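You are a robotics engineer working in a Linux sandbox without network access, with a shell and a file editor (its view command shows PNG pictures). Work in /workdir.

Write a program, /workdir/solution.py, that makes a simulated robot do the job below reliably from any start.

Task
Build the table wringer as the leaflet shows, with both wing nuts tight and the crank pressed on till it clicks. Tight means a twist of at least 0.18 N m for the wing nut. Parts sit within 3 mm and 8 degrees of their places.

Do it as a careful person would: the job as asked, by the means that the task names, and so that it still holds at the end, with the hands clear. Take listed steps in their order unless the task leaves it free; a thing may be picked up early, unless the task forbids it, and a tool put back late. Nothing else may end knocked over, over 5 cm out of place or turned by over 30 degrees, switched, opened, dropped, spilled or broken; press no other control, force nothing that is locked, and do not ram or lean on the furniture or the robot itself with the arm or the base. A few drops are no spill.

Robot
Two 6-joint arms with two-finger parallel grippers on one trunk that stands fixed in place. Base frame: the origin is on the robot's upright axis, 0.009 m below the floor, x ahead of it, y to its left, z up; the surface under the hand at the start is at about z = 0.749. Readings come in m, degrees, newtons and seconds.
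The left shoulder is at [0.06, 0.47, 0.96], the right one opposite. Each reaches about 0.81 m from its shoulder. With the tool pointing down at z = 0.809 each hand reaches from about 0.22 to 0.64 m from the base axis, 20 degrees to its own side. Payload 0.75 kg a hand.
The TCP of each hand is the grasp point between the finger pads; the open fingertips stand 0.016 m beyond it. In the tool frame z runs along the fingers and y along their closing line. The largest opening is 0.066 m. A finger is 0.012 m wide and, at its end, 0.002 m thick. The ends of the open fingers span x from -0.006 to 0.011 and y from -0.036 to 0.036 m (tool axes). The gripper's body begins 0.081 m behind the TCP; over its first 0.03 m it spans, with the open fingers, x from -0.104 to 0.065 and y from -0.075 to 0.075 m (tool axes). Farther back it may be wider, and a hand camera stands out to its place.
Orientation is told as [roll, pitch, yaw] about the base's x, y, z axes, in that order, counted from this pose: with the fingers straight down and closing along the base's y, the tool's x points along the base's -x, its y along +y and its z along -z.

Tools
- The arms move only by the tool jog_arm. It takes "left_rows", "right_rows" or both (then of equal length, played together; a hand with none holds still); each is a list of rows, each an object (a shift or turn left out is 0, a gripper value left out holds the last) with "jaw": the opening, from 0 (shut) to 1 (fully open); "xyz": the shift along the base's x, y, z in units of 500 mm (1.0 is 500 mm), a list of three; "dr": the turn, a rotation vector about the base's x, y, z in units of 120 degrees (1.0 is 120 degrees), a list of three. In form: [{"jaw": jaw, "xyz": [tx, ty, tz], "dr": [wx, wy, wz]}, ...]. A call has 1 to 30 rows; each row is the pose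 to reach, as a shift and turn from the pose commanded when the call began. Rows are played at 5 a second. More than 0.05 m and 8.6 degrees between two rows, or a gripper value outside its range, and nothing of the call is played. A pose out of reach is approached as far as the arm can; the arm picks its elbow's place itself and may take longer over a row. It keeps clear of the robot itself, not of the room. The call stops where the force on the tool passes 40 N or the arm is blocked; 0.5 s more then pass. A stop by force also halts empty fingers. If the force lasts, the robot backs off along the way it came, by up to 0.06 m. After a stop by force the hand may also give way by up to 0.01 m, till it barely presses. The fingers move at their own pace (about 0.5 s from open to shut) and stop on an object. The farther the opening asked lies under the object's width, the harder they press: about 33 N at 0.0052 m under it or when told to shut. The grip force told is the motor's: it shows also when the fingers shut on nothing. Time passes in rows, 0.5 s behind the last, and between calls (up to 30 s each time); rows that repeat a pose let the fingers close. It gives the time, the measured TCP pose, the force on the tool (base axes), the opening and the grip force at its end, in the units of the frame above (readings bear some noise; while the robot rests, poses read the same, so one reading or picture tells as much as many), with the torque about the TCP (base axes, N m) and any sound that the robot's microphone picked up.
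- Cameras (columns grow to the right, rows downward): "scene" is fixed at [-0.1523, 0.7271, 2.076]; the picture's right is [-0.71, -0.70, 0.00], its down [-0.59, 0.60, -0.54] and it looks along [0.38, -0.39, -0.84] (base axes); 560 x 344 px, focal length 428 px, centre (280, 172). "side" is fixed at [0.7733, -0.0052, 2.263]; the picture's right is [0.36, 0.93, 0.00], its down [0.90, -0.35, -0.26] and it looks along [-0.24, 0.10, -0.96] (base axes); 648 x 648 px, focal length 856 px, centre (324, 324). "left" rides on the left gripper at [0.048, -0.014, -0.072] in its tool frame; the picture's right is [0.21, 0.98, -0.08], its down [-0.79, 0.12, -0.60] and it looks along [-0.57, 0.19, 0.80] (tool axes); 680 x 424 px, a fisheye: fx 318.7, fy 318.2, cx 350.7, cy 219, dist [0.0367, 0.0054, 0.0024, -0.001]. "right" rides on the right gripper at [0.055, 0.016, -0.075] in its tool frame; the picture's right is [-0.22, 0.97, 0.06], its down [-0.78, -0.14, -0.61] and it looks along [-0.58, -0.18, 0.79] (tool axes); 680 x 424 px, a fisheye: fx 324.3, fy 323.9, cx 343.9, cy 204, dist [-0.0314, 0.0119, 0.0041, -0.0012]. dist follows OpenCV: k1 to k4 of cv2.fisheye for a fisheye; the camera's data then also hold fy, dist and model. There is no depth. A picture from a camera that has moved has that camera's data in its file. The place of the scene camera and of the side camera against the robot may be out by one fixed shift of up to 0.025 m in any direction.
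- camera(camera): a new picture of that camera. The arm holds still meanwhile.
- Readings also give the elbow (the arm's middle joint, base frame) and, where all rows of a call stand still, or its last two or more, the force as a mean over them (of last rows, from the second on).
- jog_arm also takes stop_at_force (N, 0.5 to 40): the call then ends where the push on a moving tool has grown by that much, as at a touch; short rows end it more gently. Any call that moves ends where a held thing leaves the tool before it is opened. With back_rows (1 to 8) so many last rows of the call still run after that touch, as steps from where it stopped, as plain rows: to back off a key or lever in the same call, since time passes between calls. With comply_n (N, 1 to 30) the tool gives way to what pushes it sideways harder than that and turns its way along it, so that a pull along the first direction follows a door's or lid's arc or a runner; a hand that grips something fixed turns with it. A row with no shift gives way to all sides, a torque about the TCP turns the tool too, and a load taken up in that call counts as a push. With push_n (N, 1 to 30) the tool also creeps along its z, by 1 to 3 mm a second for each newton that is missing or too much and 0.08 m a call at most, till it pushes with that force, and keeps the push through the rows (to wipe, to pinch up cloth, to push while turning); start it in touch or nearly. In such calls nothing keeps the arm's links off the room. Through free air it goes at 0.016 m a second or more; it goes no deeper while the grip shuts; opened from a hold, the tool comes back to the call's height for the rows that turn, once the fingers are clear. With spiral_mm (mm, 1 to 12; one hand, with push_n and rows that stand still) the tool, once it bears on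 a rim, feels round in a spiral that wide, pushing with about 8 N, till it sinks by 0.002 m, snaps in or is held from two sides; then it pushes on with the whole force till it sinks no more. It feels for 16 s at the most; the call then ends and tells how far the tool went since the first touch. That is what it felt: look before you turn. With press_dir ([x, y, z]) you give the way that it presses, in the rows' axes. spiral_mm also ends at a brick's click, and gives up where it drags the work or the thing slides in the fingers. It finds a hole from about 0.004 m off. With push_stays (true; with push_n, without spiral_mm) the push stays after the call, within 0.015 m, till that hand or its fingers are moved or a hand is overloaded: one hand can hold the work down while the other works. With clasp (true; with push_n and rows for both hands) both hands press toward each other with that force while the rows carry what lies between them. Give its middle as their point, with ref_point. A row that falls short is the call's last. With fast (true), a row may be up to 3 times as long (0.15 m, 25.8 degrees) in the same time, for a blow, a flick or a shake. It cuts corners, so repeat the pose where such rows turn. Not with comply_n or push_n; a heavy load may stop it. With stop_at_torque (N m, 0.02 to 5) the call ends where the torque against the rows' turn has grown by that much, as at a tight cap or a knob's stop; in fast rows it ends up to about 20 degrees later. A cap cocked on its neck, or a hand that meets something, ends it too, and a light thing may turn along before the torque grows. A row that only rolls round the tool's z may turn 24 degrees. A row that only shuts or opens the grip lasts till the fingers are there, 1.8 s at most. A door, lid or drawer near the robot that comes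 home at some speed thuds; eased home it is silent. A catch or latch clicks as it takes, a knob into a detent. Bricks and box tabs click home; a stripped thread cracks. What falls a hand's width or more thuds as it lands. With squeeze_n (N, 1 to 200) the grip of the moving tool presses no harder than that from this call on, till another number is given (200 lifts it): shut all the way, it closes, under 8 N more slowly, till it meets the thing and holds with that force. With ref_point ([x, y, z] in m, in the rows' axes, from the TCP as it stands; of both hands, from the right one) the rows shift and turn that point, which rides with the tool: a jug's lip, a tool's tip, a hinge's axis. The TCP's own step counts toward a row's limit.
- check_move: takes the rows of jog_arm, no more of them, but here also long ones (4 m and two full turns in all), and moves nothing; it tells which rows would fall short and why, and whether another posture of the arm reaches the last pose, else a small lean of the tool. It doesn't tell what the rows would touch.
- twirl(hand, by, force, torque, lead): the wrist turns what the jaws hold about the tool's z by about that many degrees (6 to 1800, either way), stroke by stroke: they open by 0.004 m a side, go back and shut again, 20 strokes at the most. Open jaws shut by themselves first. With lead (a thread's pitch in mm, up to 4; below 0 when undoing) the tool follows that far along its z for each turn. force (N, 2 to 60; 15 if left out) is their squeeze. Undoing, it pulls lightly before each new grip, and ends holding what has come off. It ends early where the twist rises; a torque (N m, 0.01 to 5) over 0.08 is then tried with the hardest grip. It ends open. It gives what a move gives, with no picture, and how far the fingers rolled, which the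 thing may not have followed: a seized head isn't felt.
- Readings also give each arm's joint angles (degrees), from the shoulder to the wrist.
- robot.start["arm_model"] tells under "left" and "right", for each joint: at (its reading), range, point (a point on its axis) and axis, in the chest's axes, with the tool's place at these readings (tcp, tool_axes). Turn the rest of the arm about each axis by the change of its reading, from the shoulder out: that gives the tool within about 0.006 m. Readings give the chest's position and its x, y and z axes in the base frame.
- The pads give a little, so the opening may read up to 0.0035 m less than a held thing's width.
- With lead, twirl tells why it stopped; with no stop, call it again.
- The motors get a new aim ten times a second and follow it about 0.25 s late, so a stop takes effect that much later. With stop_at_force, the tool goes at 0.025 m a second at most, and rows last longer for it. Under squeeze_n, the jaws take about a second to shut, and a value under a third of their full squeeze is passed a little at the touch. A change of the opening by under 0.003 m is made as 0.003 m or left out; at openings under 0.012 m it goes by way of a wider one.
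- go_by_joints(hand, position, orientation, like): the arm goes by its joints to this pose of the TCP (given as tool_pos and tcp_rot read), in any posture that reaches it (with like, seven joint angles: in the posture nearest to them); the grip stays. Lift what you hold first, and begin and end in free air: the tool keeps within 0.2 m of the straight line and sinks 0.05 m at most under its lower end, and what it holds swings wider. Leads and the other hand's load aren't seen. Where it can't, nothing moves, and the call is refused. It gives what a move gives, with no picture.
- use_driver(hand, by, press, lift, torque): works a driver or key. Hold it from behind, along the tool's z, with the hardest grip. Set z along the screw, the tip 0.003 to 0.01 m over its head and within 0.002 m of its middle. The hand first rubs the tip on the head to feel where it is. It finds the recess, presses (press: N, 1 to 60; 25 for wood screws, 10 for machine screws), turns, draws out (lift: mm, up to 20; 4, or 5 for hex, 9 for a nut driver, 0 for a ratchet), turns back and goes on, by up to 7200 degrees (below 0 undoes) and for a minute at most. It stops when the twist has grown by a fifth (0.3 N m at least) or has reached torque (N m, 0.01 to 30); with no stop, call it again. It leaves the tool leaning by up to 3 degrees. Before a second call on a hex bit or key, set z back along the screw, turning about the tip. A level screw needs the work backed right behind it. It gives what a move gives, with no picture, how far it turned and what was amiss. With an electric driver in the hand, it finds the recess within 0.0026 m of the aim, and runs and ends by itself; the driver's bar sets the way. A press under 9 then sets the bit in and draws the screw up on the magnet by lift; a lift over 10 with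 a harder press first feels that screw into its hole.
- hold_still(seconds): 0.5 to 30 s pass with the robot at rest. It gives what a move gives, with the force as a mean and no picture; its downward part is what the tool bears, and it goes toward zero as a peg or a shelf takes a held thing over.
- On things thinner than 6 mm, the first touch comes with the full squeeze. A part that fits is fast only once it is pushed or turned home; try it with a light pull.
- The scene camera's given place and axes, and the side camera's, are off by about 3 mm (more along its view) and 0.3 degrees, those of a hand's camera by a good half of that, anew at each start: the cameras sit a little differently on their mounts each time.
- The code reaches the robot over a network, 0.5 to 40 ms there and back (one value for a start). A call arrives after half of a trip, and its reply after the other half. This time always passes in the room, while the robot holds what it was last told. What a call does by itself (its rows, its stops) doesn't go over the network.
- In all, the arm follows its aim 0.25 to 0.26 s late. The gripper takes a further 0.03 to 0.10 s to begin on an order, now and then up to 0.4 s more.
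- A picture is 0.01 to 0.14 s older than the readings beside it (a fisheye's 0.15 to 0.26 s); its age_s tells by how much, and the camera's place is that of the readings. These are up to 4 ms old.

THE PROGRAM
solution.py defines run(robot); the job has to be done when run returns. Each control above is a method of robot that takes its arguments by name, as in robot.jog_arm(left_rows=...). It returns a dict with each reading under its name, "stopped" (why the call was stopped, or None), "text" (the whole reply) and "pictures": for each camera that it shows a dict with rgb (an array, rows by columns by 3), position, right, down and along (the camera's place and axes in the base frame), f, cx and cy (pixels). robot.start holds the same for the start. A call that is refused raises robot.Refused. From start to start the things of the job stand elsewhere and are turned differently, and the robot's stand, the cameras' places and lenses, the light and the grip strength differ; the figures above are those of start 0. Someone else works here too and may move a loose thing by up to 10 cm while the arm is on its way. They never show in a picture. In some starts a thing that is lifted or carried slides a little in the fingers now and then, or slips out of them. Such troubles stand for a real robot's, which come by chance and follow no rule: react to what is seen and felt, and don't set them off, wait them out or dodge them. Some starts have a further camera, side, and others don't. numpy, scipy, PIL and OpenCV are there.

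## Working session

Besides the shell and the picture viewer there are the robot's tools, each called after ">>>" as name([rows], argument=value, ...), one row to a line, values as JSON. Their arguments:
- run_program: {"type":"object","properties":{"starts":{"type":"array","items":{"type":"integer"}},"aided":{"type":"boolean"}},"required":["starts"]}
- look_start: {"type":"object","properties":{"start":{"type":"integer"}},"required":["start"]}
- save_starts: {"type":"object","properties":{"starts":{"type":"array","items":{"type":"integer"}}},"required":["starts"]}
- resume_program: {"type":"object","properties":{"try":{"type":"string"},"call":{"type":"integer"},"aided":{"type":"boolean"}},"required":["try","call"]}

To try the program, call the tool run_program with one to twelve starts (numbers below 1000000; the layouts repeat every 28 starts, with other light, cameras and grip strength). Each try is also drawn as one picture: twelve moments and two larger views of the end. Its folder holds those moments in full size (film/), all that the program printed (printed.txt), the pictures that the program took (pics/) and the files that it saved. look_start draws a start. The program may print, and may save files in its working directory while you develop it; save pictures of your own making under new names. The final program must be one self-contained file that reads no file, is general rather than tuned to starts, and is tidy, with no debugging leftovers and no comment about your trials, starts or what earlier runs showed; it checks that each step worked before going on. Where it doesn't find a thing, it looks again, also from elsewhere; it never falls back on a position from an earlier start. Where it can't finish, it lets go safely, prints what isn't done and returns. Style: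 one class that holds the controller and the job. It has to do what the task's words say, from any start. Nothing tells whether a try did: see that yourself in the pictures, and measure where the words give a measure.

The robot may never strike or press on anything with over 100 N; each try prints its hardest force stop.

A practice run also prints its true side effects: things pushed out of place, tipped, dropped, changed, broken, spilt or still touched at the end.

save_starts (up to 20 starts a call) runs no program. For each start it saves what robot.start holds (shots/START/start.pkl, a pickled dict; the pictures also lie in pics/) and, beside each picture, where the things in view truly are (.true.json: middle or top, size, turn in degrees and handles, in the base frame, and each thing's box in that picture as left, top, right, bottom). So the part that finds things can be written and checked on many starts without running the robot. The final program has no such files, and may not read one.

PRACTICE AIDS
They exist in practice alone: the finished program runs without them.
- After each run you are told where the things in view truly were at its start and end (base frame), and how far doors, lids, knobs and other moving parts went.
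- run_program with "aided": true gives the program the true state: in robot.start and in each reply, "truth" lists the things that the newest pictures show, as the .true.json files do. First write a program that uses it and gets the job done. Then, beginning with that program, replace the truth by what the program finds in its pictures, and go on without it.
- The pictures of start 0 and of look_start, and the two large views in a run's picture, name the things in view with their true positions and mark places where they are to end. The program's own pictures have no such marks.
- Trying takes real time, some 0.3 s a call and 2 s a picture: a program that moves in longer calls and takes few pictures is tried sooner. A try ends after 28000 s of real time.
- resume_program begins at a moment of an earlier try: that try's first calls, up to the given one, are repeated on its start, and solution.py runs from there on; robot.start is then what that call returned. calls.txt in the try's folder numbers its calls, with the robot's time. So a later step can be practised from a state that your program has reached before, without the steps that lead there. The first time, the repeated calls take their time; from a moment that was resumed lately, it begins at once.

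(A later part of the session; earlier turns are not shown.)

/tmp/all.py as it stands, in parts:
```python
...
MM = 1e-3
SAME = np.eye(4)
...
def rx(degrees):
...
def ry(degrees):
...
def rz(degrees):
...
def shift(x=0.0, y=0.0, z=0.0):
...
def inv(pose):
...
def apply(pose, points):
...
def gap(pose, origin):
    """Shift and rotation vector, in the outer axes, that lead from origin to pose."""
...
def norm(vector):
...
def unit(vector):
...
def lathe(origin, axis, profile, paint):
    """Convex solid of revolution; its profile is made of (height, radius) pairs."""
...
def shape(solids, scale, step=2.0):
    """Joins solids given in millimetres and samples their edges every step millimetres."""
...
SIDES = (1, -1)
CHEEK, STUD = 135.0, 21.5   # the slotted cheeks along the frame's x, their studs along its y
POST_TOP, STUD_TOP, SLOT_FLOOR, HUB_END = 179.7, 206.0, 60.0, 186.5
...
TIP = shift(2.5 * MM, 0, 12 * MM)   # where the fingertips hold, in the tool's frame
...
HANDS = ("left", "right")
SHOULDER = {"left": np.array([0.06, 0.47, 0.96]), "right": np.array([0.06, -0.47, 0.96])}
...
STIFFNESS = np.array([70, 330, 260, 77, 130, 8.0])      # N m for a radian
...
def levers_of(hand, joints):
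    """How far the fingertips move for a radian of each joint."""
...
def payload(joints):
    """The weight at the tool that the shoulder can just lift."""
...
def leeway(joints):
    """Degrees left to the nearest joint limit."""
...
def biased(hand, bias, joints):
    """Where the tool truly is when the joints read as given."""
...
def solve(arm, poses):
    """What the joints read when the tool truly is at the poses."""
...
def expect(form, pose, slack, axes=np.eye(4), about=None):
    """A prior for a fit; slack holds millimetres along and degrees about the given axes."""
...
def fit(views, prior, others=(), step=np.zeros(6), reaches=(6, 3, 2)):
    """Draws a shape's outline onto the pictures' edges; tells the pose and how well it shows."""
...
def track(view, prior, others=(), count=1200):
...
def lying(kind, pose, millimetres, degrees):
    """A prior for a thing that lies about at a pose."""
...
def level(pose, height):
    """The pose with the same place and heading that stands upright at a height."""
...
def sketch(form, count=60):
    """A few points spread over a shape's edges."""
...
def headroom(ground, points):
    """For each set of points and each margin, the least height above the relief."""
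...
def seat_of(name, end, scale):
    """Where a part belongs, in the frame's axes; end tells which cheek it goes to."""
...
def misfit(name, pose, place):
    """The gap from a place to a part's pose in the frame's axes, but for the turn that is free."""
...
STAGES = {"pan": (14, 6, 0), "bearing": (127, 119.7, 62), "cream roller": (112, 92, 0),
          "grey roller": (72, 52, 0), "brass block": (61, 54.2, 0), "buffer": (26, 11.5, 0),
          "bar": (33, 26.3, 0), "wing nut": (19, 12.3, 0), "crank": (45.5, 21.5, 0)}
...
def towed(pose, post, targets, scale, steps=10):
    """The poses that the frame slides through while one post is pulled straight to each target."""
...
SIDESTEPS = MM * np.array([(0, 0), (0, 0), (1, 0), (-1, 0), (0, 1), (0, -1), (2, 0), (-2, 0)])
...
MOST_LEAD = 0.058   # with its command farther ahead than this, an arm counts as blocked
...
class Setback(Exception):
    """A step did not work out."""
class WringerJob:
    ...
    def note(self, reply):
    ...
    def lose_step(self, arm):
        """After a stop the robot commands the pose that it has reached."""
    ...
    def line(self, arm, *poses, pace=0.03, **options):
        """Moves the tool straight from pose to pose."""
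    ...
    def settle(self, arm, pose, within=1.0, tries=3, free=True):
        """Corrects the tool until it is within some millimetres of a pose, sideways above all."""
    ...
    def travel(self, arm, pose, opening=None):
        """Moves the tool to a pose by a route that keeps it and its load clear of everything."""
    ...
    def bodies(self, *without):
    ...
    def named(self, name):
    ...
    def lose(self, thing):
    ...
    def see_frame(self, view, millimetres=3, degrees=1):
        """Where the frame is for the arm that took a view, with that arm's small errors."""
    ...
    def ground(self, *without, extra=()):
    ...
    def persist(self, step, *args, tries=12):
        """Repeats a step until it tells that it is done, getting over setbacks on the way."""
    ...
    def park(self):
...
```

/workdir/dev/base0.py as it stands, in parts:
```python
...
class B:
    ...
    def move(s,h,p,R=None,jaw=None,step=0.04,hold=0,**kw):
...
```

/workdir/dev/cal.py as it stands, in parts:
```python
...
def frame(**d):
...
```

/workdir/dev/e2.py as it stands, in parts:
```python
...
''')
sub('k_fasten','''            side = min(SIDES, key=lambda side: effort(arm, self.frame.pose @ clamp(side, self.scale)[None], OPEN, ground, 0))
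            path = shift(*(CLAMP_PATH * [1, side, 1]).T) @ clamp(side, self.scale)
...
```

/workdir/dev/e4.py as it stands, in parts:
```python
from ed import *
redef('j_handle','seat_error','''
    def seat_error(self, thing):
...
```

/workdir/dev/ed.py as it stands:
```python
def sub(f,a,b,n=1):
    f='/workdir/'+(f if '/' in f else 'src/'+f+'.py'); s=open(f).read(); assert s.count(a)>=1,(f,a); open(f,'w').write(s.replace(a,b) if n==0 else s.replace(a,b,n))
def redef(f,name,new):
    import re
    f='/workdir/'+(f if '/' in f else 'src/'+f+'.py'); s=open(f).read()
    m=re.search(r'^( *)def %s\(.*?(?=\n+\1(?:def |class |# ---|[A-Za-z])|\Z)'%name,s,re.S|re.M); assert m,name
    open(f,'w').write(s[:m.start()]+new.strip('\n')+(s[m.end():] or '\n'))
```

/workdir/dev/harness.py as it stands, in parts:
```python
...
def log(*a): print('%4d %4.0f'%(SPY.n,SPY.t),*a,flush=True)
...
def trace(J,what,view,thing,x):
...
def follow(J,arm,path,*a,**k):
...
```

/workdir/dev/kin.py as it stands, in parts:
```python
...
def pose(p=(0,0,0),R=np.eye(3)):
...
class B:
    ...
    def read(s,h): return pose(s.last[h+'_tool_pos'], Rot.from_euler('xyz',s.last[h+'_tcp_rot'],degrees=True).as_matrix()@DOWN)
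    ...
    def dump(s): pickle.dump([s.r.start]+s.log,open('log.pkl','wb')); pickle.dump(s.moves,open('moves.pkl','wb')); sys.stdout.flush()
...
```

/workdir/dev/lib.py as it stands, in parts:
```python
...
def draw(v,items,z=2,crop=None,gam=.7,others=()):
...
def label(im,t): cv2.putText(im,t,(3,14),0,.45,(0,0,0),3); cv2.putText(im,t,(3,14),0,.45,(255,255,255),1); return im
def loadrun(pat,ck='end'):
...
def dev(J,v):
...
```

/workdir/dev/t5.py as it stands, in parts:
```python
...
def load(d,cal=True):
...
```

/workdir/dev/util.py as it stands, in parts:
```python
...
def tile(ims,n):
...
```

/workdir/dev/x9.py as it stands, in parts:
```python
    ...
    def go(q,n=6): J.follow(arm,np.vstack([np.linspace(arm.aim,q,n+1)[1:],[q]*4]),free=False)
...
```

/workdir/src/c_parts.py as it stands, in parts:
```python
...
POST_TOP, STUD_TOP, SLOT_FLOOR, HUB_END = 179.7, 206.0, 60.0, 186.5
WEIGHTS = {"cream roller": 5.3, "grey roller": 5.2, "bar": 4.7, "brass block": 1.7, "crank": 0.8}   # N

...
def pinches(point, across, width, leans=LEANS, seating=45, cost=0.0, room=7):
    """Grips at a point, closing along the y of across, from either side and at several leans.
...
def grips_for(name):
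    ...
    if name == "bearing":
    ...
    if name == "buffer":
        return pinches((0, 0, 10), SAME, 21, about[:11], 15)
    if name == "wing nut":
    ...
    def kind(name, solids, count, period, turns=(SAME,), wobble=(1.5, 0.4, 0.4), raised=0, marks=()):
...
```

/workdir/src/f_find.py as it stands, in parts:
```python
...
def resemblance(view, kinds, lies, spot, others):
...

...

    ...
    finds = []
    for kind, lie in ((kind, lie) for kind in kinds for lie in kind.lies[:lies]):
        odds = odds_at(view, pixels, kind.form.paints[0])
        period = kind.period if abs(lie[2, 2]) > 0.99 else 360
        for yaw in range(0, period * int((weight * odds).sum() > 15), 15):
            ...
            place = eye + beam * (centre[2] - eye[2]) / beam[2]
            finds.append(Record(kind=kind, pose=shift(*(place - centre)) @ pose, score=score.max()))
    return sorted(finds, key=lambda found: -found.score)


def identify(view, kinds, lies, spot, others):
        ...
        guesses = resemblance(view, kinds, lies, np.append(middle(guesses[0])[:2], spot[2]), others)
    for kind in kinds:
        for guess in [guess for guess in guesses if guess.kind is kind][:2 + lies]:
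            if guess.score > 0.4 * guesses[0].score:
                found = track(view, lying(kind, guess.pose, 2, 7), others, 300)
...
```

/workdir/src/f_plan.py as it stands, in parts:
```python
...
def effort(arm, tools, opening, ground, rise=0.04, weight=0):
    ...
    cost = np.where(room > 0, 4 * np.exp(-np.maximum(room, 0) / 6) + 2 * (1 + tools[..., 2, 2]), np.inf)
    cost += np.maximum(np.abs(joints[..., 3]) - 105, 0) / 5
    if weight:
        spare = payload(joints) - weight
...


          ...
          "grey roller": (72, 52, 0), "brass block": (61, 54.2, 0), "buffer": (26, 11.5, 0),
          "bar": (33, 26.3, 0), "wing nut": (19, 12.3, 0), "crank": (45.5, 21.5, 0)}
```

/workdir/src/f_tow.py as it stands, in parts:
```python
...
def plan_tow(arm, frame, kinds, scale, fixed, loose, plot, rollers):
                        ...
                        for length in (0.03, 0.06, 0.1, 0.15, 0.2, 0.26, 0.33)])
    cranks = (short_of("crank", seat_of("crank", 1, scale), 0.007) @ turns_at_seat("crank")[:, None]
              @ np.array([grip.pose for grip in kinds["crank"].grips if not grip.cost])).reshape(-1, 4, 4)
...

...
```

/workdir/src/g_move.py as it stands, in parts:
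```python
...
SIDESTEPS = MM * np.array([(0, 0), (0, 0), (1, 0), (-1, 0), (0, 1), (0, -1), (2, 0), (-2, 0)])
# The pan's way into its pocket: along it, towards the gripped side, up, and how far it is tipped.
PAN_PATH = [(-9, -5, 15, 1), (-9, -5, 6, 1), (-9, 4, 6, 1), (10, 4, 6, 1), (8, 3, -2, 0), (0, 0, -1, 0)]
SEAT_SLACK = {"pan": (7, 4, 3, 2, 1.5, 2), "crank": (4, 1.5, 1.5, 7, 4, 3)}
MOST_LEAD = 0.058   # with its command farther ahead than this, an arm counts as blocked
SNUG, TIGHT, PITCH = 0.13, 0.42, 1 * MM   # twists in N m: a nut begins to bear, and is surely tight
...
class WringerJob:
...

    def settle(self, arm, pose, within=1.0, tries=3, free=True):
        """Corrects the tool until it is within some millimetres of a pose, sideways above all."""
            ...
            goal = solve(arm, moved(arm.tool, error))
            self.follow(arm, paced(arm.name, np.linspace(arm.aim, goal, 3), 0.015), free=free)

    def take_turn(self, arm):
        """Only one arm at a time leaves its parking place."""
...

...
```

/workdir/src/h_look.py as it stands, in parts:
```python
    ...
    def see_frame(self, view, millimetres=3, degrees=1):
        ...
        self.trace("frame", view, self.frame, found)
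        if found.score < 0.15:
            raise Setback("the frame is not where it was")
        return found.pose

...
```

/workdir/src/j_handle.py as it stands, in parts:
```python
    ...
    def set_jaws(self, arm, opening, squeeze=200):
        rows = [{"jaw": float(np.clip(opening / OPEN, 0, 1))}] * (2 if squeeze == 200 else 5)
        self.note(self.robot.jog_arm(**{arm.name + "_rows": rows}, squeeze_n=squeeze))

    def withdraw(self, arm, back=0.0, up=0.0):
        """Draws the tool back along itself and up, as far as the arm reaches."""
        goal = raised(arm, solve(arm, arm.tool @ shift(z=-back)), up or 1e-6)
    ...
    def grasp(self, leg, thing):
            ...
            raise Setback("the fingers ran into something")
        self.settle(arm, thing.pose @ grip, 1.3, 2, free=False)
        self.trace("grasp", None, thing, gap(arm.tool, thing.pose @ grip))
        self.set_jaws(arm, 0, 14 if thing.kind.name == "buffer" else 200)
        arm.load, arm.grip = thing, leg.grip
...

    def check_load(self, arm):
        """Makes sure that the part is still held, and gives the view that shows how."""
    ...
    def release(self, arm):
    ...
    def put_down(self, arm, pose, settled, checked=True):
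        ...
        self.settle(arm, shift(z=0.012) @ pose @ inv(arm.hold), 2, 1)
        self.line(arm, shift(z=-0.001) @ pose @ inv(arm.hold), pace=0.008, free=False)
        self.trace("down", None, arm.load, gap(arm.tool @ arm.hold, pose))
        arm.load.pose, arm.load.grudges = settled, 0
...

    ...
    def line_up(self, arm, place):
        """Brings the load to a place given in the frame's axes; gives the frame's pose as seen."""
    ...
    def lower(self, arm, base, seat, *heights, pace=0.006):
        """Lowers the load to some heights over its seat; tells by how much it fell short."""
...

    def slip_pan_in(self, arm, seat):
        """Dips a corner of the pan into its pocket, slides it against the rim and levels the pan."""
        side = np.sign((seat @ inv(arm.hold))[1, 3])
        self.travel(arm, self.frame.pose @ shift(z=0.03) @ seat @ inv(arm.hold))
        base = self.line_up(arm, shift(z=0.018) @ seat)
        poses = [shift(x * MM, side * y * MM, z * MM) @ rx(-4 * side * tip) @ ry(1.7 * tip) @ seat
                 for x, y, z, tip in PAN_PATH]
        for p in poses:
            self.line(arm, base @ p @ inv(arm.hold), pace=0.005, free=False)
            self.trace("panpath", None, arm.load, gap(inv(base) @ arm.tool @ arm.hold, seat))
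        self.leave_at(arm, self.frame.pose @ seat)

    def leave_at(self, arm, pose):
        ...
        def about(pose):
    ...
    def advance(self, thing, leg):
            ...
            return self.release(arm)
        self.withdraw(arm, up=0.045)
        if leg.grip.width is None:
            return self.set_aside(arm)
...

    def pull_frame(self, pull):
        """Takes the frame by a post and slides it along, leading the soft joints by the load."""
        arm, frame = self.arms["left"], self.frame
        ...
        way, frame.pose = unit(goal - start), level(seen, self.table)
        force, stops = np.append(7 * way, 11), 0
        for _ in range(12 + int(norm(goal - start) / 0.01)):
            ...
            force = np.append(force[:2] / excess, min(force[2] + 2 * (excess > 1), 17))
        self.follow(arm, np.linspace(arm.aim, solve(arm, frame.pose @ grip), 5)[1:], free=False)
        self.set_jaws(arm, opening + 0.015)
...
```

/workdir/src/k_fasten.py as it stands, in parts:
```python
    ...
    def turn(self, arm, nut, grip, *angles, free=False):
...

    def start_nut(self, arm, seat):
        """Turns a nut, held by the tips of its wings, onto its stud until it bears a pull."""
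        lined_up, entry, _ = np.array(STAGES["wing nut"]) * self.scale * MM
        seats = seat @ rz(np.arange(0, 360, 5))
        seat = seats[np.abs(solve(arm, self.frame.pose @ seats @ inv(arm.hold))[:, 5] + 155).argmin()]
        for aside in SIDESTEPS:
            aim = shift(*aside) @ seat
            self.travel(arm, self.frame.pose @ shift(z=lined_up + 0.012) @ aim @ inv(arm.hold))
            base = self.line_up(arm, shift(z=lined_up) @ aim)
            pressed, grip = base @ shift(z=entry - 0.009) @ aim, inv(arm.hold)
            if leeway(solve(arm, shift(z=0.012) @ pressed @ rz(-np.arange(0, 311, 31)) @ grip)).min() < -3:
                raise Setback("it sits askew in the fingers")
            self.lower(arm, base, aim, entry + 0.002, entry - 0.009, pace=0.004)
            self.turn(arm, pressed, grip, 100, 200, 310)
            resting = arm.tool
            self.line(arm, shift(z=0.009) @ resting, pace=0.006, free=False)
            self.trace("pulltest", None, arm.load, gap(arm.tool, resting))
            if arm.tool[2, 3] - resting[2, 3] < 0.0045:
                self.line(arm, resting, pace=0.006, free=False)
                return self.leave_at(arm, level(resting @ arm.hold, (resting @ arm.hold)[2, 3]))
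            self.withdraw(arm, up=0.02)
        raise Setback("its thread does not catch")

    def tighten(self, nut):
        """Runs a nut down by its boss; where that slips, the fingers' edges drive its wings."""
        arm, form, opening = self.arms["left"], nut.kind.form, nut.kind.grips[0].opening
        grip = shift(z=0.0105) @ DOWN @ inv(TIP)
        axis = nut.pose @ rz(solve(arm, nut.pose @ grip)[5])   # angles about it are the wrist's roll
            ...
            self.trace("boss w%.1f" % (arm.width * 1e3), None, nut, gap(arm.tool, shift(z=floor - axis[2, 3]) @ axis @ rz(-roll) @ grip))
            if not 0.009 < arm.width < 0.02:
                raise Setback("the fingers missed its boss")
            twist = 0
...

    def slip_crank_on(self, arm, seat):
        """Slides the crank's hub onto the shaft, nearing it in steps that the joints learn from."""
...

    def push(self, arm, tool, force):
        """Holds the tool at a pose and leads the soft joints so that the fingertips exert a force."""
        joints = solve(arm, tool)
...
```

```bash
cd /workdir/runs && awk '$1>=285 && $1<=312' 043_start37/out.txt | cut -c1-130 | tail -7; grep -E "^3(09|1[0-2]) " 043_start37/moves.txt | sed 's/err.*q \[/q [/; s/lag.*//'; echo; grep "LEG" 043_start28/out.txt | head -1;  grep -E "^(4[89]|5[0-3]) " 043_start28/moves.txt | sed 's/lag.*//'; cd ../dev; python - <<'E'
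from lib import *
ims=[cv2.imread('/workdir/runs/043_start%s/v%04d.jpg'%a)[0:600,330:1030] for a in (('15',207),('15',215),('28',49))]
cv2.imwrite('/tmp/t.jpg',cv2.resize(np.hstack(ims),None,fx=.6,fy=.6,interpolation=cv2.INTER_AREA))
E
```

```text
 299  467 LEG bar left cost 8.0 at [614.4 382.3 751.2] tilt 15 [416.6 730.3 743.7]
 302  474   lying bar s59 w56 n156 [ 0.6 -0.6  0.5 -0.1 -0.   0.3] 
 304  475   lying bar s59 w58 n124 [-0.2  0.5  0.1  0.   0.1 -0. ] 
 308  480   grasp bar [-0.8  1.3 -1.6  0.1  1.3  0.6] 
 311  482   load bar s58 w33 n64 [-0.7  0.3  1.1  0.2 -0.4  0.7] dw -0.2
 312  484   STOP jog_arm stopped in row 5 (left hand): the arm was blocked; the commanded pose is now the measured one
 312  484 SETBACK the arm was stopped on its way
310 withdraw advance 4 dq [ 0.  -4.2 -0.8  0.6  4.7 -1.8] eq [-0.   4.   0.7  0.2 -0.5  0.3] q [ -2.4  57.3  54.5 -19.5  72.5 -87.2] 
312 travel put_down 20 dq [ 43.9 -30.2  55.   -2.5 -41.6 -43. ] eq [-43.9  30.1 -58.6   3.4  50.3  39.7] q [ -2.4  57.3  50.8 -18.5  81.5 -90.5] 

  45   79 LEG wing  left cost 9.6 at [414.7 308.5 752.9] tilt 30 [399.9 765.  748.3]
48 line grasp 4 dq [ -4.8   8.2  -1.4 -17.6  -6.9  14. ] eq [-0.3  0.5 -0.6 -0.7 -0.5  0.6] err [ 3.7 -0.5 -0.9  0.3 -0.4  0. ] sag [ 0.1  0.9  0.3 -0.4  0.   0.7] q [-13.2  17.3 134.8 -81.   18.3 -64.9] 
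50 settle grasp 3 dq [ -1.3  -1.    2.9 -15.   -2.3  16.3] eq [ 0.  -0.1 -0.1  0.9  0.2 -1.3] err [ 0.1 -0.6  0.8 -0.4  0.1  0.3] sag [ 0.1  0.8  0.3  0.3  0.2 -0.4] q [-14.6  16.1 137.8 -95.7  15.9 -49.5] 
51 line grasp 4 dq [ -1.7   7.2  -3.2 -16.6   0.   16. ] eq [ 0.3 -0.8  0.4 -0.4 -0.1  1.6] err [-0.1  2.5  3.8  0.7 -0.7 -0.7] sag [ 0.1  0.8  0.3  0.3  0.2 -0.4] q [ -16.    22.6  135.  -112.7   15.9  -31.8] 
52 settle grasp 1 dq [-0.3  0.8 -0.4  0.4  0.1 -1.6] eq [ 0.4 -0.8  0.4 -0.2 -0.   1.4] err [-0.1  2.5  3.6  0.6 -0.7 -0.7] sag [ 0.1  0.8  0.3  0.3  0.2 -0.4] q [ -15.9   22.6  135.  -112.6   15.9  -32. ] 
53 settle grasp 1 dq [-0.4  0.8 -0.4  0.2  0.  -1.4] eq [ 0.4 -0.8  0.4 -0.2 -0.   1.4] err [-0.1  2.5  3.6  0.6 -0.7 -0.7] sag [ 0.1  0.8  0.3  0.3  0.2 -0.4] q [ -15.9   22.6  135.  -112.6   15.9  -32. ] 
```

View /tmp/t.jpg

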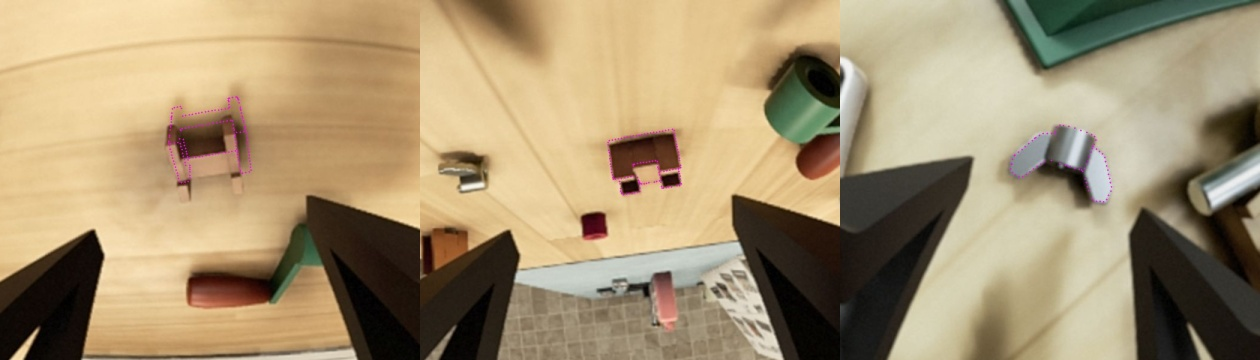

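```bash
cd /workdir/dev && python - <<'E'
from lib import *
for d in sorted(glob.glob('/workdir/runs/0[34]*')):
    if not os.path.exists(d+'/moves.txt') or not glob.glob(d+'/ck_end*'): continue
    k=pickle.load(open(glob.glob(d+'/ck_end*')[0],'rb'))['scale']; G=[(int(l.split()[0]),l.split()[3]) for l in open(d+'/out.txt') if ' grasp b' in l]
    for l in open(d+'/moves.txt'):
        if 'withdraw advance' in l:
            n=int(l.split()[0]); w=[b for m,b in G if 0<n-m<=2]
            if w and w[0] in('bar','brass'):
                A=[np.array(x.split(),float) for x in re.findall(r'\[([^\]]*)\]',l)]; p=min(payload(A[4]),payload(A[4]-A[1]-A[0]))/k**3
                if p<(8 if w[0]=='bar' else 4): print(d[-11:],w[0],'%.1f'%p,'eq',A[1][1],end='; ')
J,V,seen=loadrun('043_start15'); ims=[]
for n in (207,211,215,219):
    v=dev(J,[v for v in V if v.n==n][0]); k=J.kinds['bearing']; P=[p for nm,p in [v for v in V if v.n==219][0].things if nm=='bearing' and p[1,3]<-.3][0]
    f=track(v,lying(k,P,4,7),(),2000); ims.append(label(draw(v,[(k.form,f.pose)],z=4,crop=(320,380)),'%.2f'%f.score))
cv2.imwrite('/tmp/t.jpg',tile(ims,4))
E
```

```text
/043_start0 brass 2.6 eq 1.2; 043_start28 brass 2.6 eq 0.6; 043_start35 brass 3.9 eq 1.4; 043_start37 bar 7.6 eq 1.4; 043_start37 bar 3.6 eq 4.0; 043_start37 bar 4.0 eq 2.0; 043_start37 bar 5.4 eq 1.5; /043_start7 brass 4.0 eq 1.0; 
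```

View /tmp/t.jpg

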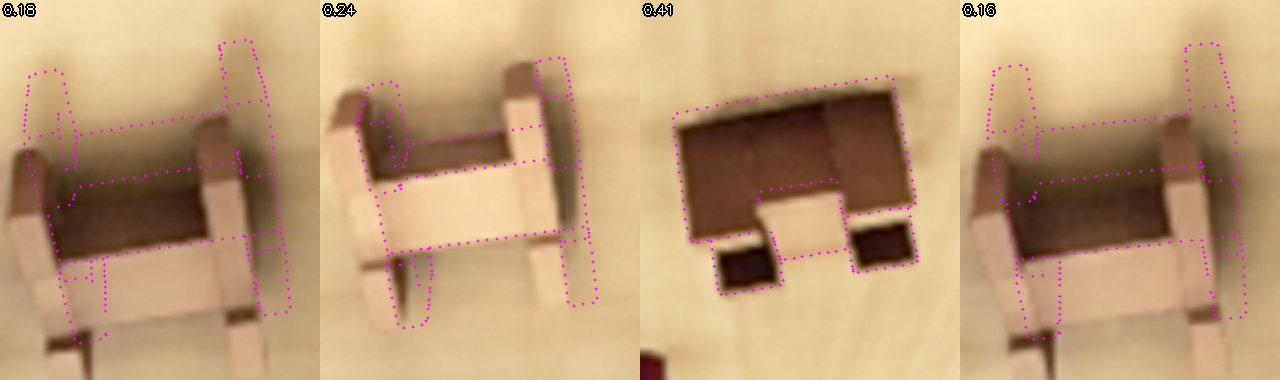

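```bash
cd /workdir/dev && cat > z1.py <<'E'
from lib import *
R=[]
for s in (0,7,10,15,28,33,35,37):
    J,V,seen=loadrun('043_start%d'%s); VV={v.n:v for v in V}; L=[l.split() for l in open(J.dir+'/out.txt')]
    for a,b in zip(L,L[1:]):
        if len(b)>3 and b[2]=='grasp' and a[2]=='lying' and a[3] in('beari','brass','buffe','wing','crank'):
            v=dev(J,VV[int(a[0])]); v.pose=biased(v.hand,v.bias,v.joints)@v.mount; T=biased(v.hand,v.bias,v.joints)
            nm,P=min(((n,p) for n,p in v.things if n.startswith(a[3]) and p is not None),key=lambda x:norm(x[1][:3,3]-T[:3,3])); k=J.kinds[nm]
            f=track(v,lying(k,P,2,2),(),600); f=track(v,expect(k.form,f.pose,(1,1,5,1.5,1.5,1.5),v.pose),(),1000); f=fit([v],expect(k.form,f.pose,(4,4,10,1.5,1.5,1.5),v.pose))
            lie=max(k.lies,key=lambda l:abs(l[2,2]*f.pose[2,2])+abs(norm(l[2,:2])*norm(f.pose[2,:2])))
            dz=apply(f.pose,k.form.centre)[2]-apply(lie,k.form.centre)[2]-J.table
            if f.score>.28: R.append((s,v.hand,nm,norm((T[:3,3]-SHOULDER[v.hand])[:2]),dz*1e3,v.joints,v.n))
pickle.dump(R,open('/tmp/z.pkl','wb'))
for s in (0,7,10,15,28,33,35,37):
    for h in HANDS: print(s,h[0],' '.join('%s%.0f:%.1f'%(n[:2],r*100,d) for s_,h_,n,r,d,q,_ in sorted(R,key=lambda x:x[3]) if s_==s and h_==h))
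E
python z1.py
```

```text
0 l bu22:0.2 cr31:0.7 cr33:-0.2 cr33:1.6 wi37:-1.6 bu42:0.8 wi45:2.7 br46:-2.7 wi51:1.7 bu51:157.2 be54:-0.1 be54:-1.4 bu56:0.2 br67:-2.6
0 r be31:-3.3 wi36:-1.6 br44:-0.2 be47:-4.0 bu52:-0.9 cr59:-0.4
7 l bu42:0.5 bu47:0.1 br47:1.7 bu49:-0.1 bu49:-0.3 bu51:4.7 br52:-0.7 be61:-0.3 be61:0.0 br63:1.3
7 r bu34:0.3 bu39:-0.6 br42:-0.6 be55:-2.3 be56:-2.5
10 l be39:-0.3 be43:-1.0 be61:-0.7
10 r be31:-3.0
15 l wi34:-2.5 wi38:2.5 wi39:2.1 wi39:1.5 wi41:1.3 be42:1.1 be43:-0.7 wi43:-1.5 wi44:2.2 wi44:1.9 wi44:1.3 wi44:1.7 wi47:1.8 be48:-0.4 br57:0.5 bu61:0.6 bu61:1.1
15 r bu32:0.5 br34:-0.5 wi40:-0.1 bu46:0.7 be52:-1.9 br63:1.3
28 l bu28:1.2 wi37:-4.5 wi37:-3.2 bu40:1.4 bu43:0.7 bu44:1.0 br44:-0.5 bu44:1.1 bu44:1.2 be56:-0.6 be56:-0.4
28 r be32:-4.7 br38:-2.6 bu53:-1.2
33 l wi19:-2.3 wi19:-0.1 wi43:-4.8 bu45:-2.6 bu45:-0.6 wi46:0.3 br46:-0.6 wi46:0.1 bu46:-0.1 wi47:-2.2 wi48:-1.8 br49:-0.5 bu55:-0.9
33 r be29:-2.2 be33:0.0 br44:1.7 bu59:2.9 be63:2.3
35 l wi30:-2.4 wi38:-2.0 wi41:0.5 wi44:-4.3 bu45:148.4 bu45:149.1 br45:5.8 bu47:147.2 wi48:0.6 wi48:1.3 bu50:4.0 br52:3.2 be61:-0.6 be61:-0.2 br63:1.0
35 r bu35:-0.1 bu39:-0.6 br42:0.0 be55:-2.2 be56:-2.1
37 l be29:0.0 be34:0.2 be52:1.3
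37 r 
```

```bash
cd /workdir/dev && python - <<'E'
from ed import *
sub('c_parts','"bar": 4.7','"bar": 4.4')
sub('c_parts','return pinches((0, 0, 10), SAME, 21, about[:11], 15)','return pinches((0, 0, 9.7), SAME, 21, about[:11], 15)')
sub('f_plan','"crank": (45.5, 21.5, 0)','"crank": (45.5, 21.5, 5)')
sub('f_tow','seat_of("crank", 1, scale), 0.007)','seat_of("crank", 1, scale), 0.005)')
sub('f_plan','''    cost += np.maximum(np.abs(joints[..., 3]) - 105, 0) / 5
''','''    cost += np.maximum(np.abs(joints[..., 3]) - 105, 0) / 5 + np.maximum(26 - joints[..., 4], 0) / 3
''')
# identify: the best guesses of every lie, the usual lie favoured
sub('f_find','finds.append(Record(kind=kind, pose=shift(*(place - centre)) @ pose, score=score.max()))','finds.append(Record(kind=kind, lie=lie, pose=shift(*(place - centre)) @ pose, score=score.max()))')
sub('f_find','''    for kind in kinds:
        for guess in [guess for guess in guesses if guess.kind is kind][:2 + lies]:
            if guess.score > 0.4 * guesses[0].score:''','''    for kind, lie in ((kind, lie) for kind in kinds for lie in kind.lies[:lies]):
        for guess in [guess for guess in guesses if guess.lie is lie][:3]:
            if guess.score > 0.3 * guesses[0].score:''')
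sub('g_move','''    def settle(self, arm, pose, within=1.0, tries=3, free=True):''','''    def settle(self, arm, pose, within=1.0, tries=3):''')
sub('g_move','0.015), free=free)','0.015))')
sub('g_move','''MOST_LEAD = 0.058   # with its command farther ahead than this, an arm counts as blocked''','''MOST_LEAD = 0.056   # with its command farther ahead than this, an arm counts as blocked''')
sub('g_move','''# The pan's way into its pocket: along it, towards the gripped side, up, and how far it is tipped.
PAN_PATH = [(-9, -5, 15, 1), (-9, -5, 6, 1), (-9, 4, 6, 1), (10, 4, 6, 1), (8, 3, -2, 0), (0, 0, -1, 0)]''','''# The pan's way into its pocket: along it, towards the gripped side and up, how far it is tipped,
# and the newtons with which it is pushed along and aside.
PAN_PATH = [(-9, -5, 15, 1, 0, 0), (-9, -5, 6, 1, 0, 0), (-9, 2, 6, 1, 0, 1), (3, 2, 6, 1, 2.3, 0.7),
            (2, 1.5, -2, 0, 2, 0.5), (0, 0, -1, 0, 0, 0)]''')
sub('g_move','''    def take_turn(self, arm):''','''    def push(self, arm, tools, forces, rows=3):
        """Takes the tool through poses, leading the soft joints so that the fingertips exert forces."""
        path = [arm.aim]
        for joints, force in zip(solve(arm, np.reshape(tools, (-1, 4, 4))), np.reshape(forces, (-1, 3))):
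            levers = levers_of(arm.name, joints)
            led = joints + np.degrees(levers @ force / STIFFNESS)
            most = np.degrees(MOST_LEAD / max(norm(levers[0]), 0.49))
            led[0] = np.clip(led[0], arm.joints[0] - most, arm.joints[0] + most)
            path.extend(np.linspace(path[-1], led, 1 + rows + int(np.abs(led - path[-1]).max() / 2))[1:])
        return self.follow(arm, path[1:], free=False)

    def take_turn(self, arm):''')
s=open('../src/k_fasten.py').read(); open('../src/k_fasten.py','w').write(s[:s.index('\n    def push(')])
sub('j_handle','''squeeze_n=squeeze))
''','''squeeze_n=squeeze))
        if self.reply["stopped"]:
            self.lose_step(arm)
''')
sub('j_handle','''        self.settle(arm, thing.pose @ grip, 1.3, 2, free=False)
''','''        error = gap(thing.pose @ grip, arm.tool)[:3]
        if norm(error * [1, 1, 0.7]) > 1.3 * MM:
            self.line(arm, shift(*np.clip(0.8 * error, -2 * MM, 2 * MM)) @ thing.pose @ grip, free=False)
''')
sub('j_handle','14 if thing.kind.name == "buffer"','20 if thing.kind.name == "buffer"')
sub('j_handle','''        self.line(arm, shift(z=-0.001) @ pose @ inv(arm.hold), pace=0.008, free=False)
''','''        self.line(arm, shift(z=-0.002) @ pose @ inv(arm.hold), pace=0.008, free=False)
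        if gap(arm.tool @ arm.hold, pose)[2] > 0.002:
            self.line(arm, shift(z=-0.005) @ pose @ inv(arm.hold), free=False)
''')
redef('j_handle','slip_pan_in','''
    def slip_pan_in(self, arm, seat):
        """Dips a corner of the pan into its pocket, slides it against the rim and levels the pan."""
        side = np.sign((seat @ inv(arm.hold))[1, 3])
        self.travel(arm, self.frame.pose @ shift(z=0.03) @ seat @ inv(arm.hold))
        base = self.line_up(arm, shift(z=0.018) @ seat)
        for x, y, z, tip, along, aside in PAN_PATH:
            pose = base @ shift(x * MM, side * y * MM, z * MM) @ rx(-4 * side * tip) @ ry(1.7 * tip) @ seat
            self.push(arm, pose @ inv(arm.hold), base[:3, :2] @ [along, side * aside], 4)
            self.trace("panpath", None, arm.load, gap(inv(base) @ arm.tool @ arm.hold, seat))
        self.leave_at(arm, self.frame.pose @ seat)
''')
redef('j_handle','recover','''
    def let_down(self, arm):
        """Lowers the load onto whatever lies below it, and lets go."""
        thing = arm.load
        thing.pose = arm.tool @ arm.hold
        room = headroom(self.ground(thing), apply(thing.pose, sketch(thing.kind.form)))[0]
        with suppress(Setback):
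            self.line(arm, shift(z=-max(room, MM)) @ arm.tool, pace=0.008, free=False)
        self.lose(thing)
        self.release(arm)

    def recover(self):
        """Frees the working hand after a setback: a part that is still held is put down."""
        arm = self.busy
        for rid_of in (self.set_aside, self.set_aside, self.let_down) if arm else ():
            with suppress(Setback, self.robot.Refused):
                if arm.load and self.note(self.robot.hold_still(seconds=0.5)) and arm.width < 1.2 * MM:
                    self.write_off(arm)
                if arm.load:
                    return rid_of(arm)
                self.set_jaws(arm, arm.width + 0.008)
                return self.withdraw(arm, back=0.04)

    def write_off(self, arm):
        """The load has left the fingers; a nut may have stayed on its stud."""
        thing, arm.load = arm.load, None
        thing.pose = arm.tool @ arm.hold
        stud = self.frame.pose @ shift(*np.array([thing.end * CHEEK, STUD, STUD_TOP - 1]) * self.scale * MM)
        if thing.kind.name == "wing nut" and norm((thing.pose - stud)[:2, 3]) < 0.006:
            thing.pose, thing.placed = stud, True
        else:
            self.lose(thing)
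''')
sub('j_handle','''        self.withdraw(arm, up=0.045)
''','''        gripped = arm.joints
        self.withdraw(arm, up=0.045)
        if arm.joints[1] - arm.aim[1] > 3 and payload(gripped) < 1.5 * thing.kind.weight:
            thing.kind.weight = max(1.1 * thing.kind.weight, payload(gripped))
            self.follow(arm, np.linspace(arm.aim, gripped, 5), free=False)
            self.release(arm)
            raise Setback("it is too heavy at that reach")
''')
s=open('../src/j_handle.py').read(); a=s.index('        force, stops = np.append(7 * way, 11), 0'); b=s.index('        self.follow(arm, np.linspace(arm.aim, solve(arm, frame.pose @ grip)')
s=s[:a]+'''        force, sway, stops = 7 * way, 0.0, 0
        for step in range(12 + int(norm(goal - start) / 0.005)):
            here = apply(frame.pose, post)[:2]
            left = (goal - here) @ way
            if left < 0.005 or stops > 5:
                break
            target = goal - way * max(left - 0.025, 0)
            tool = towed(frame.pose, post, target[None], self.scale, 1)[0, 0] @ grip
            levers, outward = levers_of(arm.name, solve(arm, tool)), unit(here - SHOULDER[arm.name][:2])
            lift = np.clip(payload(arm.joints) - 0.7, 0, 9.5 * self.scale ** 3)
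            stopped = bool(self.push(arm, tool, [*(force + SIDES[step % 2] * sway * outward), lift]))
            frame.pose = level(arm.tool @ inv(grip), self.table)
            frame.pose[:2, 3] += (arm.tool @ TIP)[:2, 3] - apply(frame.pose, post)[:2]
            lag = np.append(target - apply(frame.pose, post)[:2], 0)
            more = 0.7 * np.linalg.solve(levers.T / STIFFNESS @ levers, lag)[:2]
            self.trace("pull %.0f F%s sw%.0f l%.0f read%s" % (left * 1e3, force, sway, lift, self.reply["left_ft_force"]), None, frame, gap(arm.tool, tool))
            force += more * min(1, 6 / norm(more))
            force *= min(1, 26 / norm(force)) * (1 - 0.25 * stopped)
            labouring = abs(arm.aim[0] - arm.joints[0]) > 4.5 and lag[:2] @ way > 0.6 * min(left, 0.025)
            sway, stops = np.clip(sway + (5 if labouring and not stopped else -4), 0, 26), stops + stopped
'''+s[b:]
s=s.replace('''"""Takes the frame by a post and slides it along, leading the soft joints by the load."""''','''"""Takes the frame by a post and slides it along, swaying it where it is hard to move."""''')
open('../src/j_handle.py','w').write(s)
sub('h_look','''        if found.score < 0.15:
            raise Setback("the frame''','''        if found.score < 0.15 and found.count > 40:
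            raise Setback("the frame''')
redef('k_fasten','start_nut','''
    def start_nut(self, arm, seat):
        """Turns a nut, held by the tips of its wings, onto its stud until it bears a pull."""
        lined_up, entry, _ = np.array(STAGES["wing nut"]) * self.scale * MM
        seats = seat @ rz(np.arange(0, 360, 5))
        seat = seats[np.abs(solve(arm, self.frame.pose @ seats @ inv(arm.hold))[:, 5] + 155).argmin()]
        for aside in SIDESTEPS:
            aim = shift(*aside) @ seat
            self.travel(arm, self.frame.pose @ shift(z=lined_up + 0.012) @ aim @ inv(arm.hold))
            base = self.line_up(arm, shift(z=lined_up) @ aim)
            pressed, grip = base @ shift(z=entry - 0.008) @ aim, inv(arm.hold)
            angles = np.arange(0, 311, 10)
            free = leeway(solve(arm, shift(z=0.012) @ pressed @ rz(-angles) @ grip)) > -3
            most = angles[np.cumprod(free) > 0].max(initial=0)
            if most < 240:
                raise Setback("it sits askew in the fingers")
            self.lower(arm, base, aim, entry + 0.002, entry - 0.008, pace=0.004)
            self.turn(arm, pressed, grip, most / 3, most * 2 / 3, most)
            resting = arm.tool
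            self.line(arm, shift(z=0.01) @ resting, pace=0.006, free=False)
            base = self.see_frame(self.check_load(arm))
            self.trace("pulltest %.1f" % (gap(arm.tool, resting)[2] * 1e3), None, arm.load, misfit("wing nut", inv(base) @ arm.load.pose, shift(z=entry) @ seat))
            if gap(arm.load.pose, base @ seat)[2] < entry + 0.0035:
                self.line(arm, resting, pace=0.006, free=False)
                return self.leave_at(arm, level(resting @ arm.hold, (base @ seat)[2, 3] + entry - MM))
        raise Setback("its thread does not catch")
''')
sub('k_fasten','''            if not 0.009 < arm.width < 0.02:
''','''            if arm.width < 0.008:
                self.lose(nut)
            if not 0.008 <= arm.width < 0.02:
''')
redef('k_fasten','slip_crank_on','''
    def see_shaft(self, view):
        """The frame's pose, shifted so that the drive shaft's end is where it is seen."""
        roller, base = self.named("cream roller")[0], self.see_frame(view, 4, 1.5)
        seat = base @ seat_of("cream roller", 1, self.scale)
        end = shape([lathe((0, 0, 0), 0, [(140, 5), (180, 5)], "mirror")], self.scale, 1)
        others = [(form, base @ inv(self.frame.pose) @ pose) for form, pose in self.bodies(roller, self.busy.load)]
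        found = track(view, expect(end, seat @ shift(gap(inv(self.frame.pose) @ roller.pose, SAME)[0]),
                                   (1.5, 1.3, 0.7, 0.1, 0.1, 0.1), base),
                      [*others, (self.busy.load.kind.form, self.busy.load.pose)])
        self.trace("shaft", view, Record(kind=Record(name="shaft", form=end, twins=SAME[None]), pose=seat), found)
        return found.pose @ inv(seat) @ base

    def feel_for_shaft(self, arm, base, seat):
        """Presses the hub lightly on the shaft's end and circles it until it has slid on."""
        def place():
            return gap(inv(base) @ arm.tool @ arm.hold, seat)[:3]

        spokes = rx(np.arange(0, 361, 24))[:, :3, :3]
        centre, radius = np.array([STAGES["crank"][1] * self.scale * MM, 0, 0]), 0.8 * MM
        self.push(arm, base @ shift(*centre) @ seat @ inv(arm.hold), -3 * base[:3, 0], 6)
        while radius < 5.5 * MM and centre[0] > 7 * MM:
            self.trace("feel %.1f" % (radius * 1e3), None, arm.load, gap(inv(base) @ arm.tool @ arm.hold, seat))
            if place()[0] < centre[0] - 2.5 * MM:
                centre, radius = place(), 0.8 * MM
            ring = base @ shift(*(centre + radius * spokes[:, :, 1]).T) @ seat @ inv(arm.hold)
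            if self.push(arm, ring, spokes @ [-3.3, 0, 0.5] @ base[:3, :3].T, 1):
                break
            radius += 0.8 * MM
        self.trace("felt", None, arm.load, gap(inv(base) @ arm.tool @ arm.hold, seat))
        self.push(arm, arm.tool, -base[:3, 0])
        return place()[0] < 9 * MM

    def slip_crank_on(self, arm, seat):
        """Slides the crank's hub onto the shaft, nearing it in steps that the joints learn from."""
        self.snapped = False
        lined_up, entry, _ = np.array(STAGES["crank"]) * self.scale * MM
        for _ in range(3):
            self.travel(arm, self.frame.pose @ shift(x=lined_up) @ seat @ inv(arm.hold) @ shift(z=-0.035))
            base = self.see_shaft(self.check_load(arm))
            for ahead in (24, 18, 13, 9, 6, 3.5):
                if ahead == 13:
                    self.check_load(arm)
                self.line(arm, base @ shift(x=entry + ahead * MM) @ seat @ inv(arm.hold), pace=0.006)
            self.trace("near", None, arm.load, gap(inv(base) @ arm.tool @ arm.hold, seat))
            if self.feel_for_shaft(arm, base, seat):
                self.set_jaws(arm, arm.width + 0.005)
                self.note(self.robot.hold_still(seconds=2))   # its handle swings down
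                return self.leave_at(arm, self.frame.pose @ shift(x=0.003) @ seat_of("crank", 1, self.scale))
            self.line(arm, shift(*base[:3, 0] * 0.03) @ arm.tool, pace=0.008)
        raise Setback("it does not go on")
''')
E
cat > xr.py <<'E'
def main(J):
    steps=[(n,e) for n in STAGES for e in SIDES[:J.kinds[n].count] if not any(t.seated and t.end==e for t in J.named(n))][:STEPS]
    if not J.named('pan')[0].seated and not getattr(J,'studied',0) and TOW: J.persist(J.draw_frame_near); J.persist(J.study_frame)
    for n,e in steps: J.trace('step',None,None,(n,0,n,e)); J.persist(J.fit_part,n,e)
    log('DONE'); J.park()
E
cat > rs <<'E'
#!/bin/bash
# dev/rs STEPS TOW run/ck ... : builds a resuming solution
cd /workdir; s=$1; t=$2; shift 2; L=""; for a in "$@"; do f=$(ls runs/${a%%/*}/ck_${a##*/}_*.pkl | head -1); L="$L'/workdir/$f',"; echo $f; done
echo "RESUME=[$L]; STEPS=$s; TOW=$t" > /tmp/rs.py; dev/mk dev/harness.py /tmp/rs.py dev/xr.py
E
chmod +x rs; ./rs 3 1 043_start0/cran1 043_start35/cran1 043_start15/wing1 043_start37/plac
```

```text
runs/043_start0/ck_cran1_785.pkl
runs/043_start35/ck_cran1_855.pkl
runs/043_start15/ck_wing1_573.pkl
runs/043_start37/ck_plac_70.pkl
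```

>>> resume_program(try="043_start0", call=785, aided=true)

```text
start 0: the program ran to its end; ended at 1789 s after 337 calls; force stops 1, the hardest at 40 N; side effects: none; picture: runs/047_start0/film.png
truly, at the start (base frame, m): green wringer frame middle [0.581, 0.189, 0.851], turned 168.0 degrees; white drip pan middle [0.541, 0.429, 0.758], turned 36.0 degrees; wooden bearing block middle [0.248, -0.233, 0.759], turned 80.0 degrees; wooden bearing block middle [0.466, -0.202, 0.759], turned 179.0 degrees; brass pressure block middle [0.308, -0.094, 0.772], turned -63.0 degrees; brass pressure block middle [0.36, -0.154, 0.772], turned 34.0 degrees; red rubber buffer middle [0.314, 0.35, 0.758], turned 101.0 degrees; red rubber buffer middle [0.427, -0.075, 0.758], turned 125.0 degrees; cream drive roller middle [0.346, 0.115, 0.775], turned -11.0 degrees; grey top roller middle [0.275, 0.13, 0.775], turned 178.0 degrees; green top bar middle [0.425, 0.601, 0.756], turned 13.0 degrees; wing nut middle [0.33, -0.216, 0.756], turned -71.0 degrees; wing nut middle [0.413, 0.302, 0.756], turned 124.0 degrees; green wringer crank middle [0.591, -0.187, 0.762], turned -12.0 degrees; wooden roller rest middle [0.312, 0.128, 0.763], turned -92.0 degrees
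truly, at the end (base frame, m): green wringer frame middle [0.445, 0.377, 0.851], turned 137.0 degrees; white drip pan middle [0.445, 0.378, 0.766], turned 137.0 degrees; wooden bearing block middle [0.348, 0.469, 0.818], turned -43.0 degrees; wooden bearing block middle [0.543, 0.284, 0.818], turned -43.0 degrees; brass pressure block middle [0.543, 0.284, 0.894], turned 137.0 degrees; brass pressure block middle [0.348, 0.469, 0.894], turned 137.0 degrees; red rubber buffer middle [0.347, 0.468, 0.917], turned -103.0 degrees; red rubber buffer middle [0.542, 0.282, 0.917], turned -9.0 degrees; cream drive roller middle [0.442, 0.379, 0.83], turned -133.0 degrees; grey top roller middle [0.448, 0.375, 0.869], turned -133.0 degrees; green top bar middle [0.444, 0.377, 0.935], turned 137.0 degrees; wing nut middle [0.528, 0.269, 0.952], turned -48.0 degrees; wing nut middle [0.332, 0.453, 0.952], turned -165.0 degrees; green wringer crank middle [0.304, 0.509, 0.803], turned -133.0 degrees; wooden roller rest middle [0.308, 0.129, 0.763], turned -93.0 degrees
```

```bash
cd /workdir; cut -c1-130 runs/047_start0/out.txt | grep -v "lying\|seated\|frame frame" | tail -50
```

```text
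1032 1641   load crank s34 w34 n102 [-1.3  0.1  0.4  2.   1.3 -0.4] dw -0.6
1034 1647   load crank s32 w29 n102 [ 0.9 -0.2 -1.   1.1  2.  -0. ] dw -0.6
1034 1647   shaft shaft s1 w14 n5 [ 0.6 -0.7  0.  -0.  -0.  -0. ] 
1037 1651   load crank s30 w30 n101 [-0.6 -0.   0.7  0.   0.8 -0.4] dw -0.6
1041 1656   near crank [25.1  2.2 -0.6  0.4  0.  -0.1] 
1042 1657   feel 0.8 crank [18.5 -1.4  0.9 -0.3  0.4 -0.2] 
1043 1661   feel 1.6 crank [14.5  0.3  1.5 -0.2  0.3 -0.2] 
1044 1665   feel 1.6 crank [11.2  1.3  1.3 -0.3  0.2 -0.2] 
1045 1668   feel 1.6 crank [ 8.   1.2  1.4 -0.2  0.6  0.2] 
1046 1672   feel 1.6 crank [ 4.5  1.2  1.5 -0.1  0.4  0.2] 
1047 1676   felt crank [ 1.1  1.   1.9 -0.3  0.5  0.1] 
1054 1685   SEAT crank [ 2.1  0.3  0.3 -0.   5.9  2.1] [-1.   1.5 -4.1] tilt 98 yaw -52.0 z [0.752, 0.844]
1056 1688   SEAT crank [ 2.9  0.8  2.  -0.   6.6  0.3] [-1.   1.5 -4.1] tilt 98 yaw -52.0 z [0.752, 0.844]
1065 1704   prod 1.0 F3.4 give 0.9 frame [-2.9 -0.1 -0.1  0.1 -0.1 -0.1] 
1073 1716   clamp at crank [-0.2  1.4  5.9 -0.3  0.2  0.1] 
1074 1717   clamp down crank [-1.9  1.6 -1.  -0.4  3.2 -2.2] 
1075 1723   TEXT heard: snap
1075 1723   clamp shut 54.9 crank [-6.7  2.7 -0.  -0.3  2.7 -2. ] 
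1080 1731   SEAT cream [-8.5  0.3 -0.1  0.   0.  -0.1] [-8.4  0.6  1. ] tilt 90 yaw -133.0 z [0.807, 0.853]
1082 1734   SEAT cream [-8.6  0.4 -0.6  0.  -0.7  0.1] [-8.4  0.6  1. ] tilt 90 yaw -133.0 z [0.807, 0.853]
1082 1734 SETBACK no finger can reach its end
1086 1739   SEAT cream [-8.3  0.7 -0.8  0.  -0.3  0.3] [-8.4  0.6  1. ] tilt 90 yaw -133.0 z [0.807, 0.853]
1090 1746   SEAT cream [-8.5  0.9 -0.6  0.  -0.   0. ] [-8.4  0.6  1. ] tilt 90 yaw -133.0 z [0.807, 0.853]
1090 1746 SETBACK no finger can reach its end
1094 1750   SEAT cream [-8.7  0.5 -0.3  0.  -0.6 -0.4] [-8.4  0.6  1. ] tilt 90 yaw -133.0 z [0.807, 0.853]
1096 1754   SEAT cream [-8.6  0.7 -0.5  0.  -0.5 -0.1] [-8.4  0.6  1. ] tilt 90 yaw -133.0 z [0.807, 0.853]
1096 1754 SETBACK no finger can reach its end
1100 1759   SEAT cream [-8.5  0.4  1.9  0.  -0.6  1. ] [-8.4  0.6  1. ] tilt 90 yaw -133.0 z [0.807, 0.853]
1102 1762   SEAT cream [-8.6  0.9 -0.1  0.  -0.8  0.1] [-8.4  0.6  1. ] tilt 90 yaw -133.0 z [0.807, 0.853]
1102 1762 SETBACK no finger can reach its end
1106 1767   SEAT cream [-8.7  0.5  2.3  0.  -0.5  1.1] [-8.4  0.6  1. ] tilt 90 yaw -133.0 z [0.807, 0.853]
1108 1770   SEAT cream [-8.6  0.6 -0.5  0.  -0.9  0.1] [-8.4  0.6  1. ] tilt 90 yaw -133.0 z [0.807, 0.853]
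1108 1770 SETBACK no finger can reach its end
1112 1775   SEAT cream [-8.2  1.1 -0.8  0.  -1.1  0.9] [-8.4  0.6  1. ] tilt 90 yaw -133.0 z [0.807, 0.853]
1114 1778   SEAT cream [-8.8  0.8 -0.7  0.  -0.7  0.2] [-8.4  0.6  1. ] tilt 90 yaw -133.0 z [0.807, 0.853]
1114 1778 SETBACK no finger can reach its end
1118 1783   SEAT cream [-8.2  0.3  1.7  0.  -0.4  0.8] [-8.4  0.6  1. ] tilt 90 yaw -133.0 z [0.807, 0.853]
1120 1786   SEAT cream [-8.5 -0.   1.2  0.  -0.1  0.6] [-8.4  0.6  1. ] tilt 90 yaw -133.0 z [0.807, 0.853]
1120 1786 SETBACK no finger can reach its end
Traceback (most recent call last):
  File "solution.py", line 2598, in run
    try: main(J)
         ~~~~^^^
  File "solution.py", line 2606, in main
    for n,e in steps: J.trace('step',None,None,(n,0,n,e)); J.persist(J.fit_part,n,e)
                                                           ~~~~~~~~~^^^^^^^^^^^^^^^^
  File "solution.py", line 2465, in persist
    raise Setback(why)
<run_path>.Setback: no finger can reach its end
1122 1789 == checkpoint end cpu 46
```

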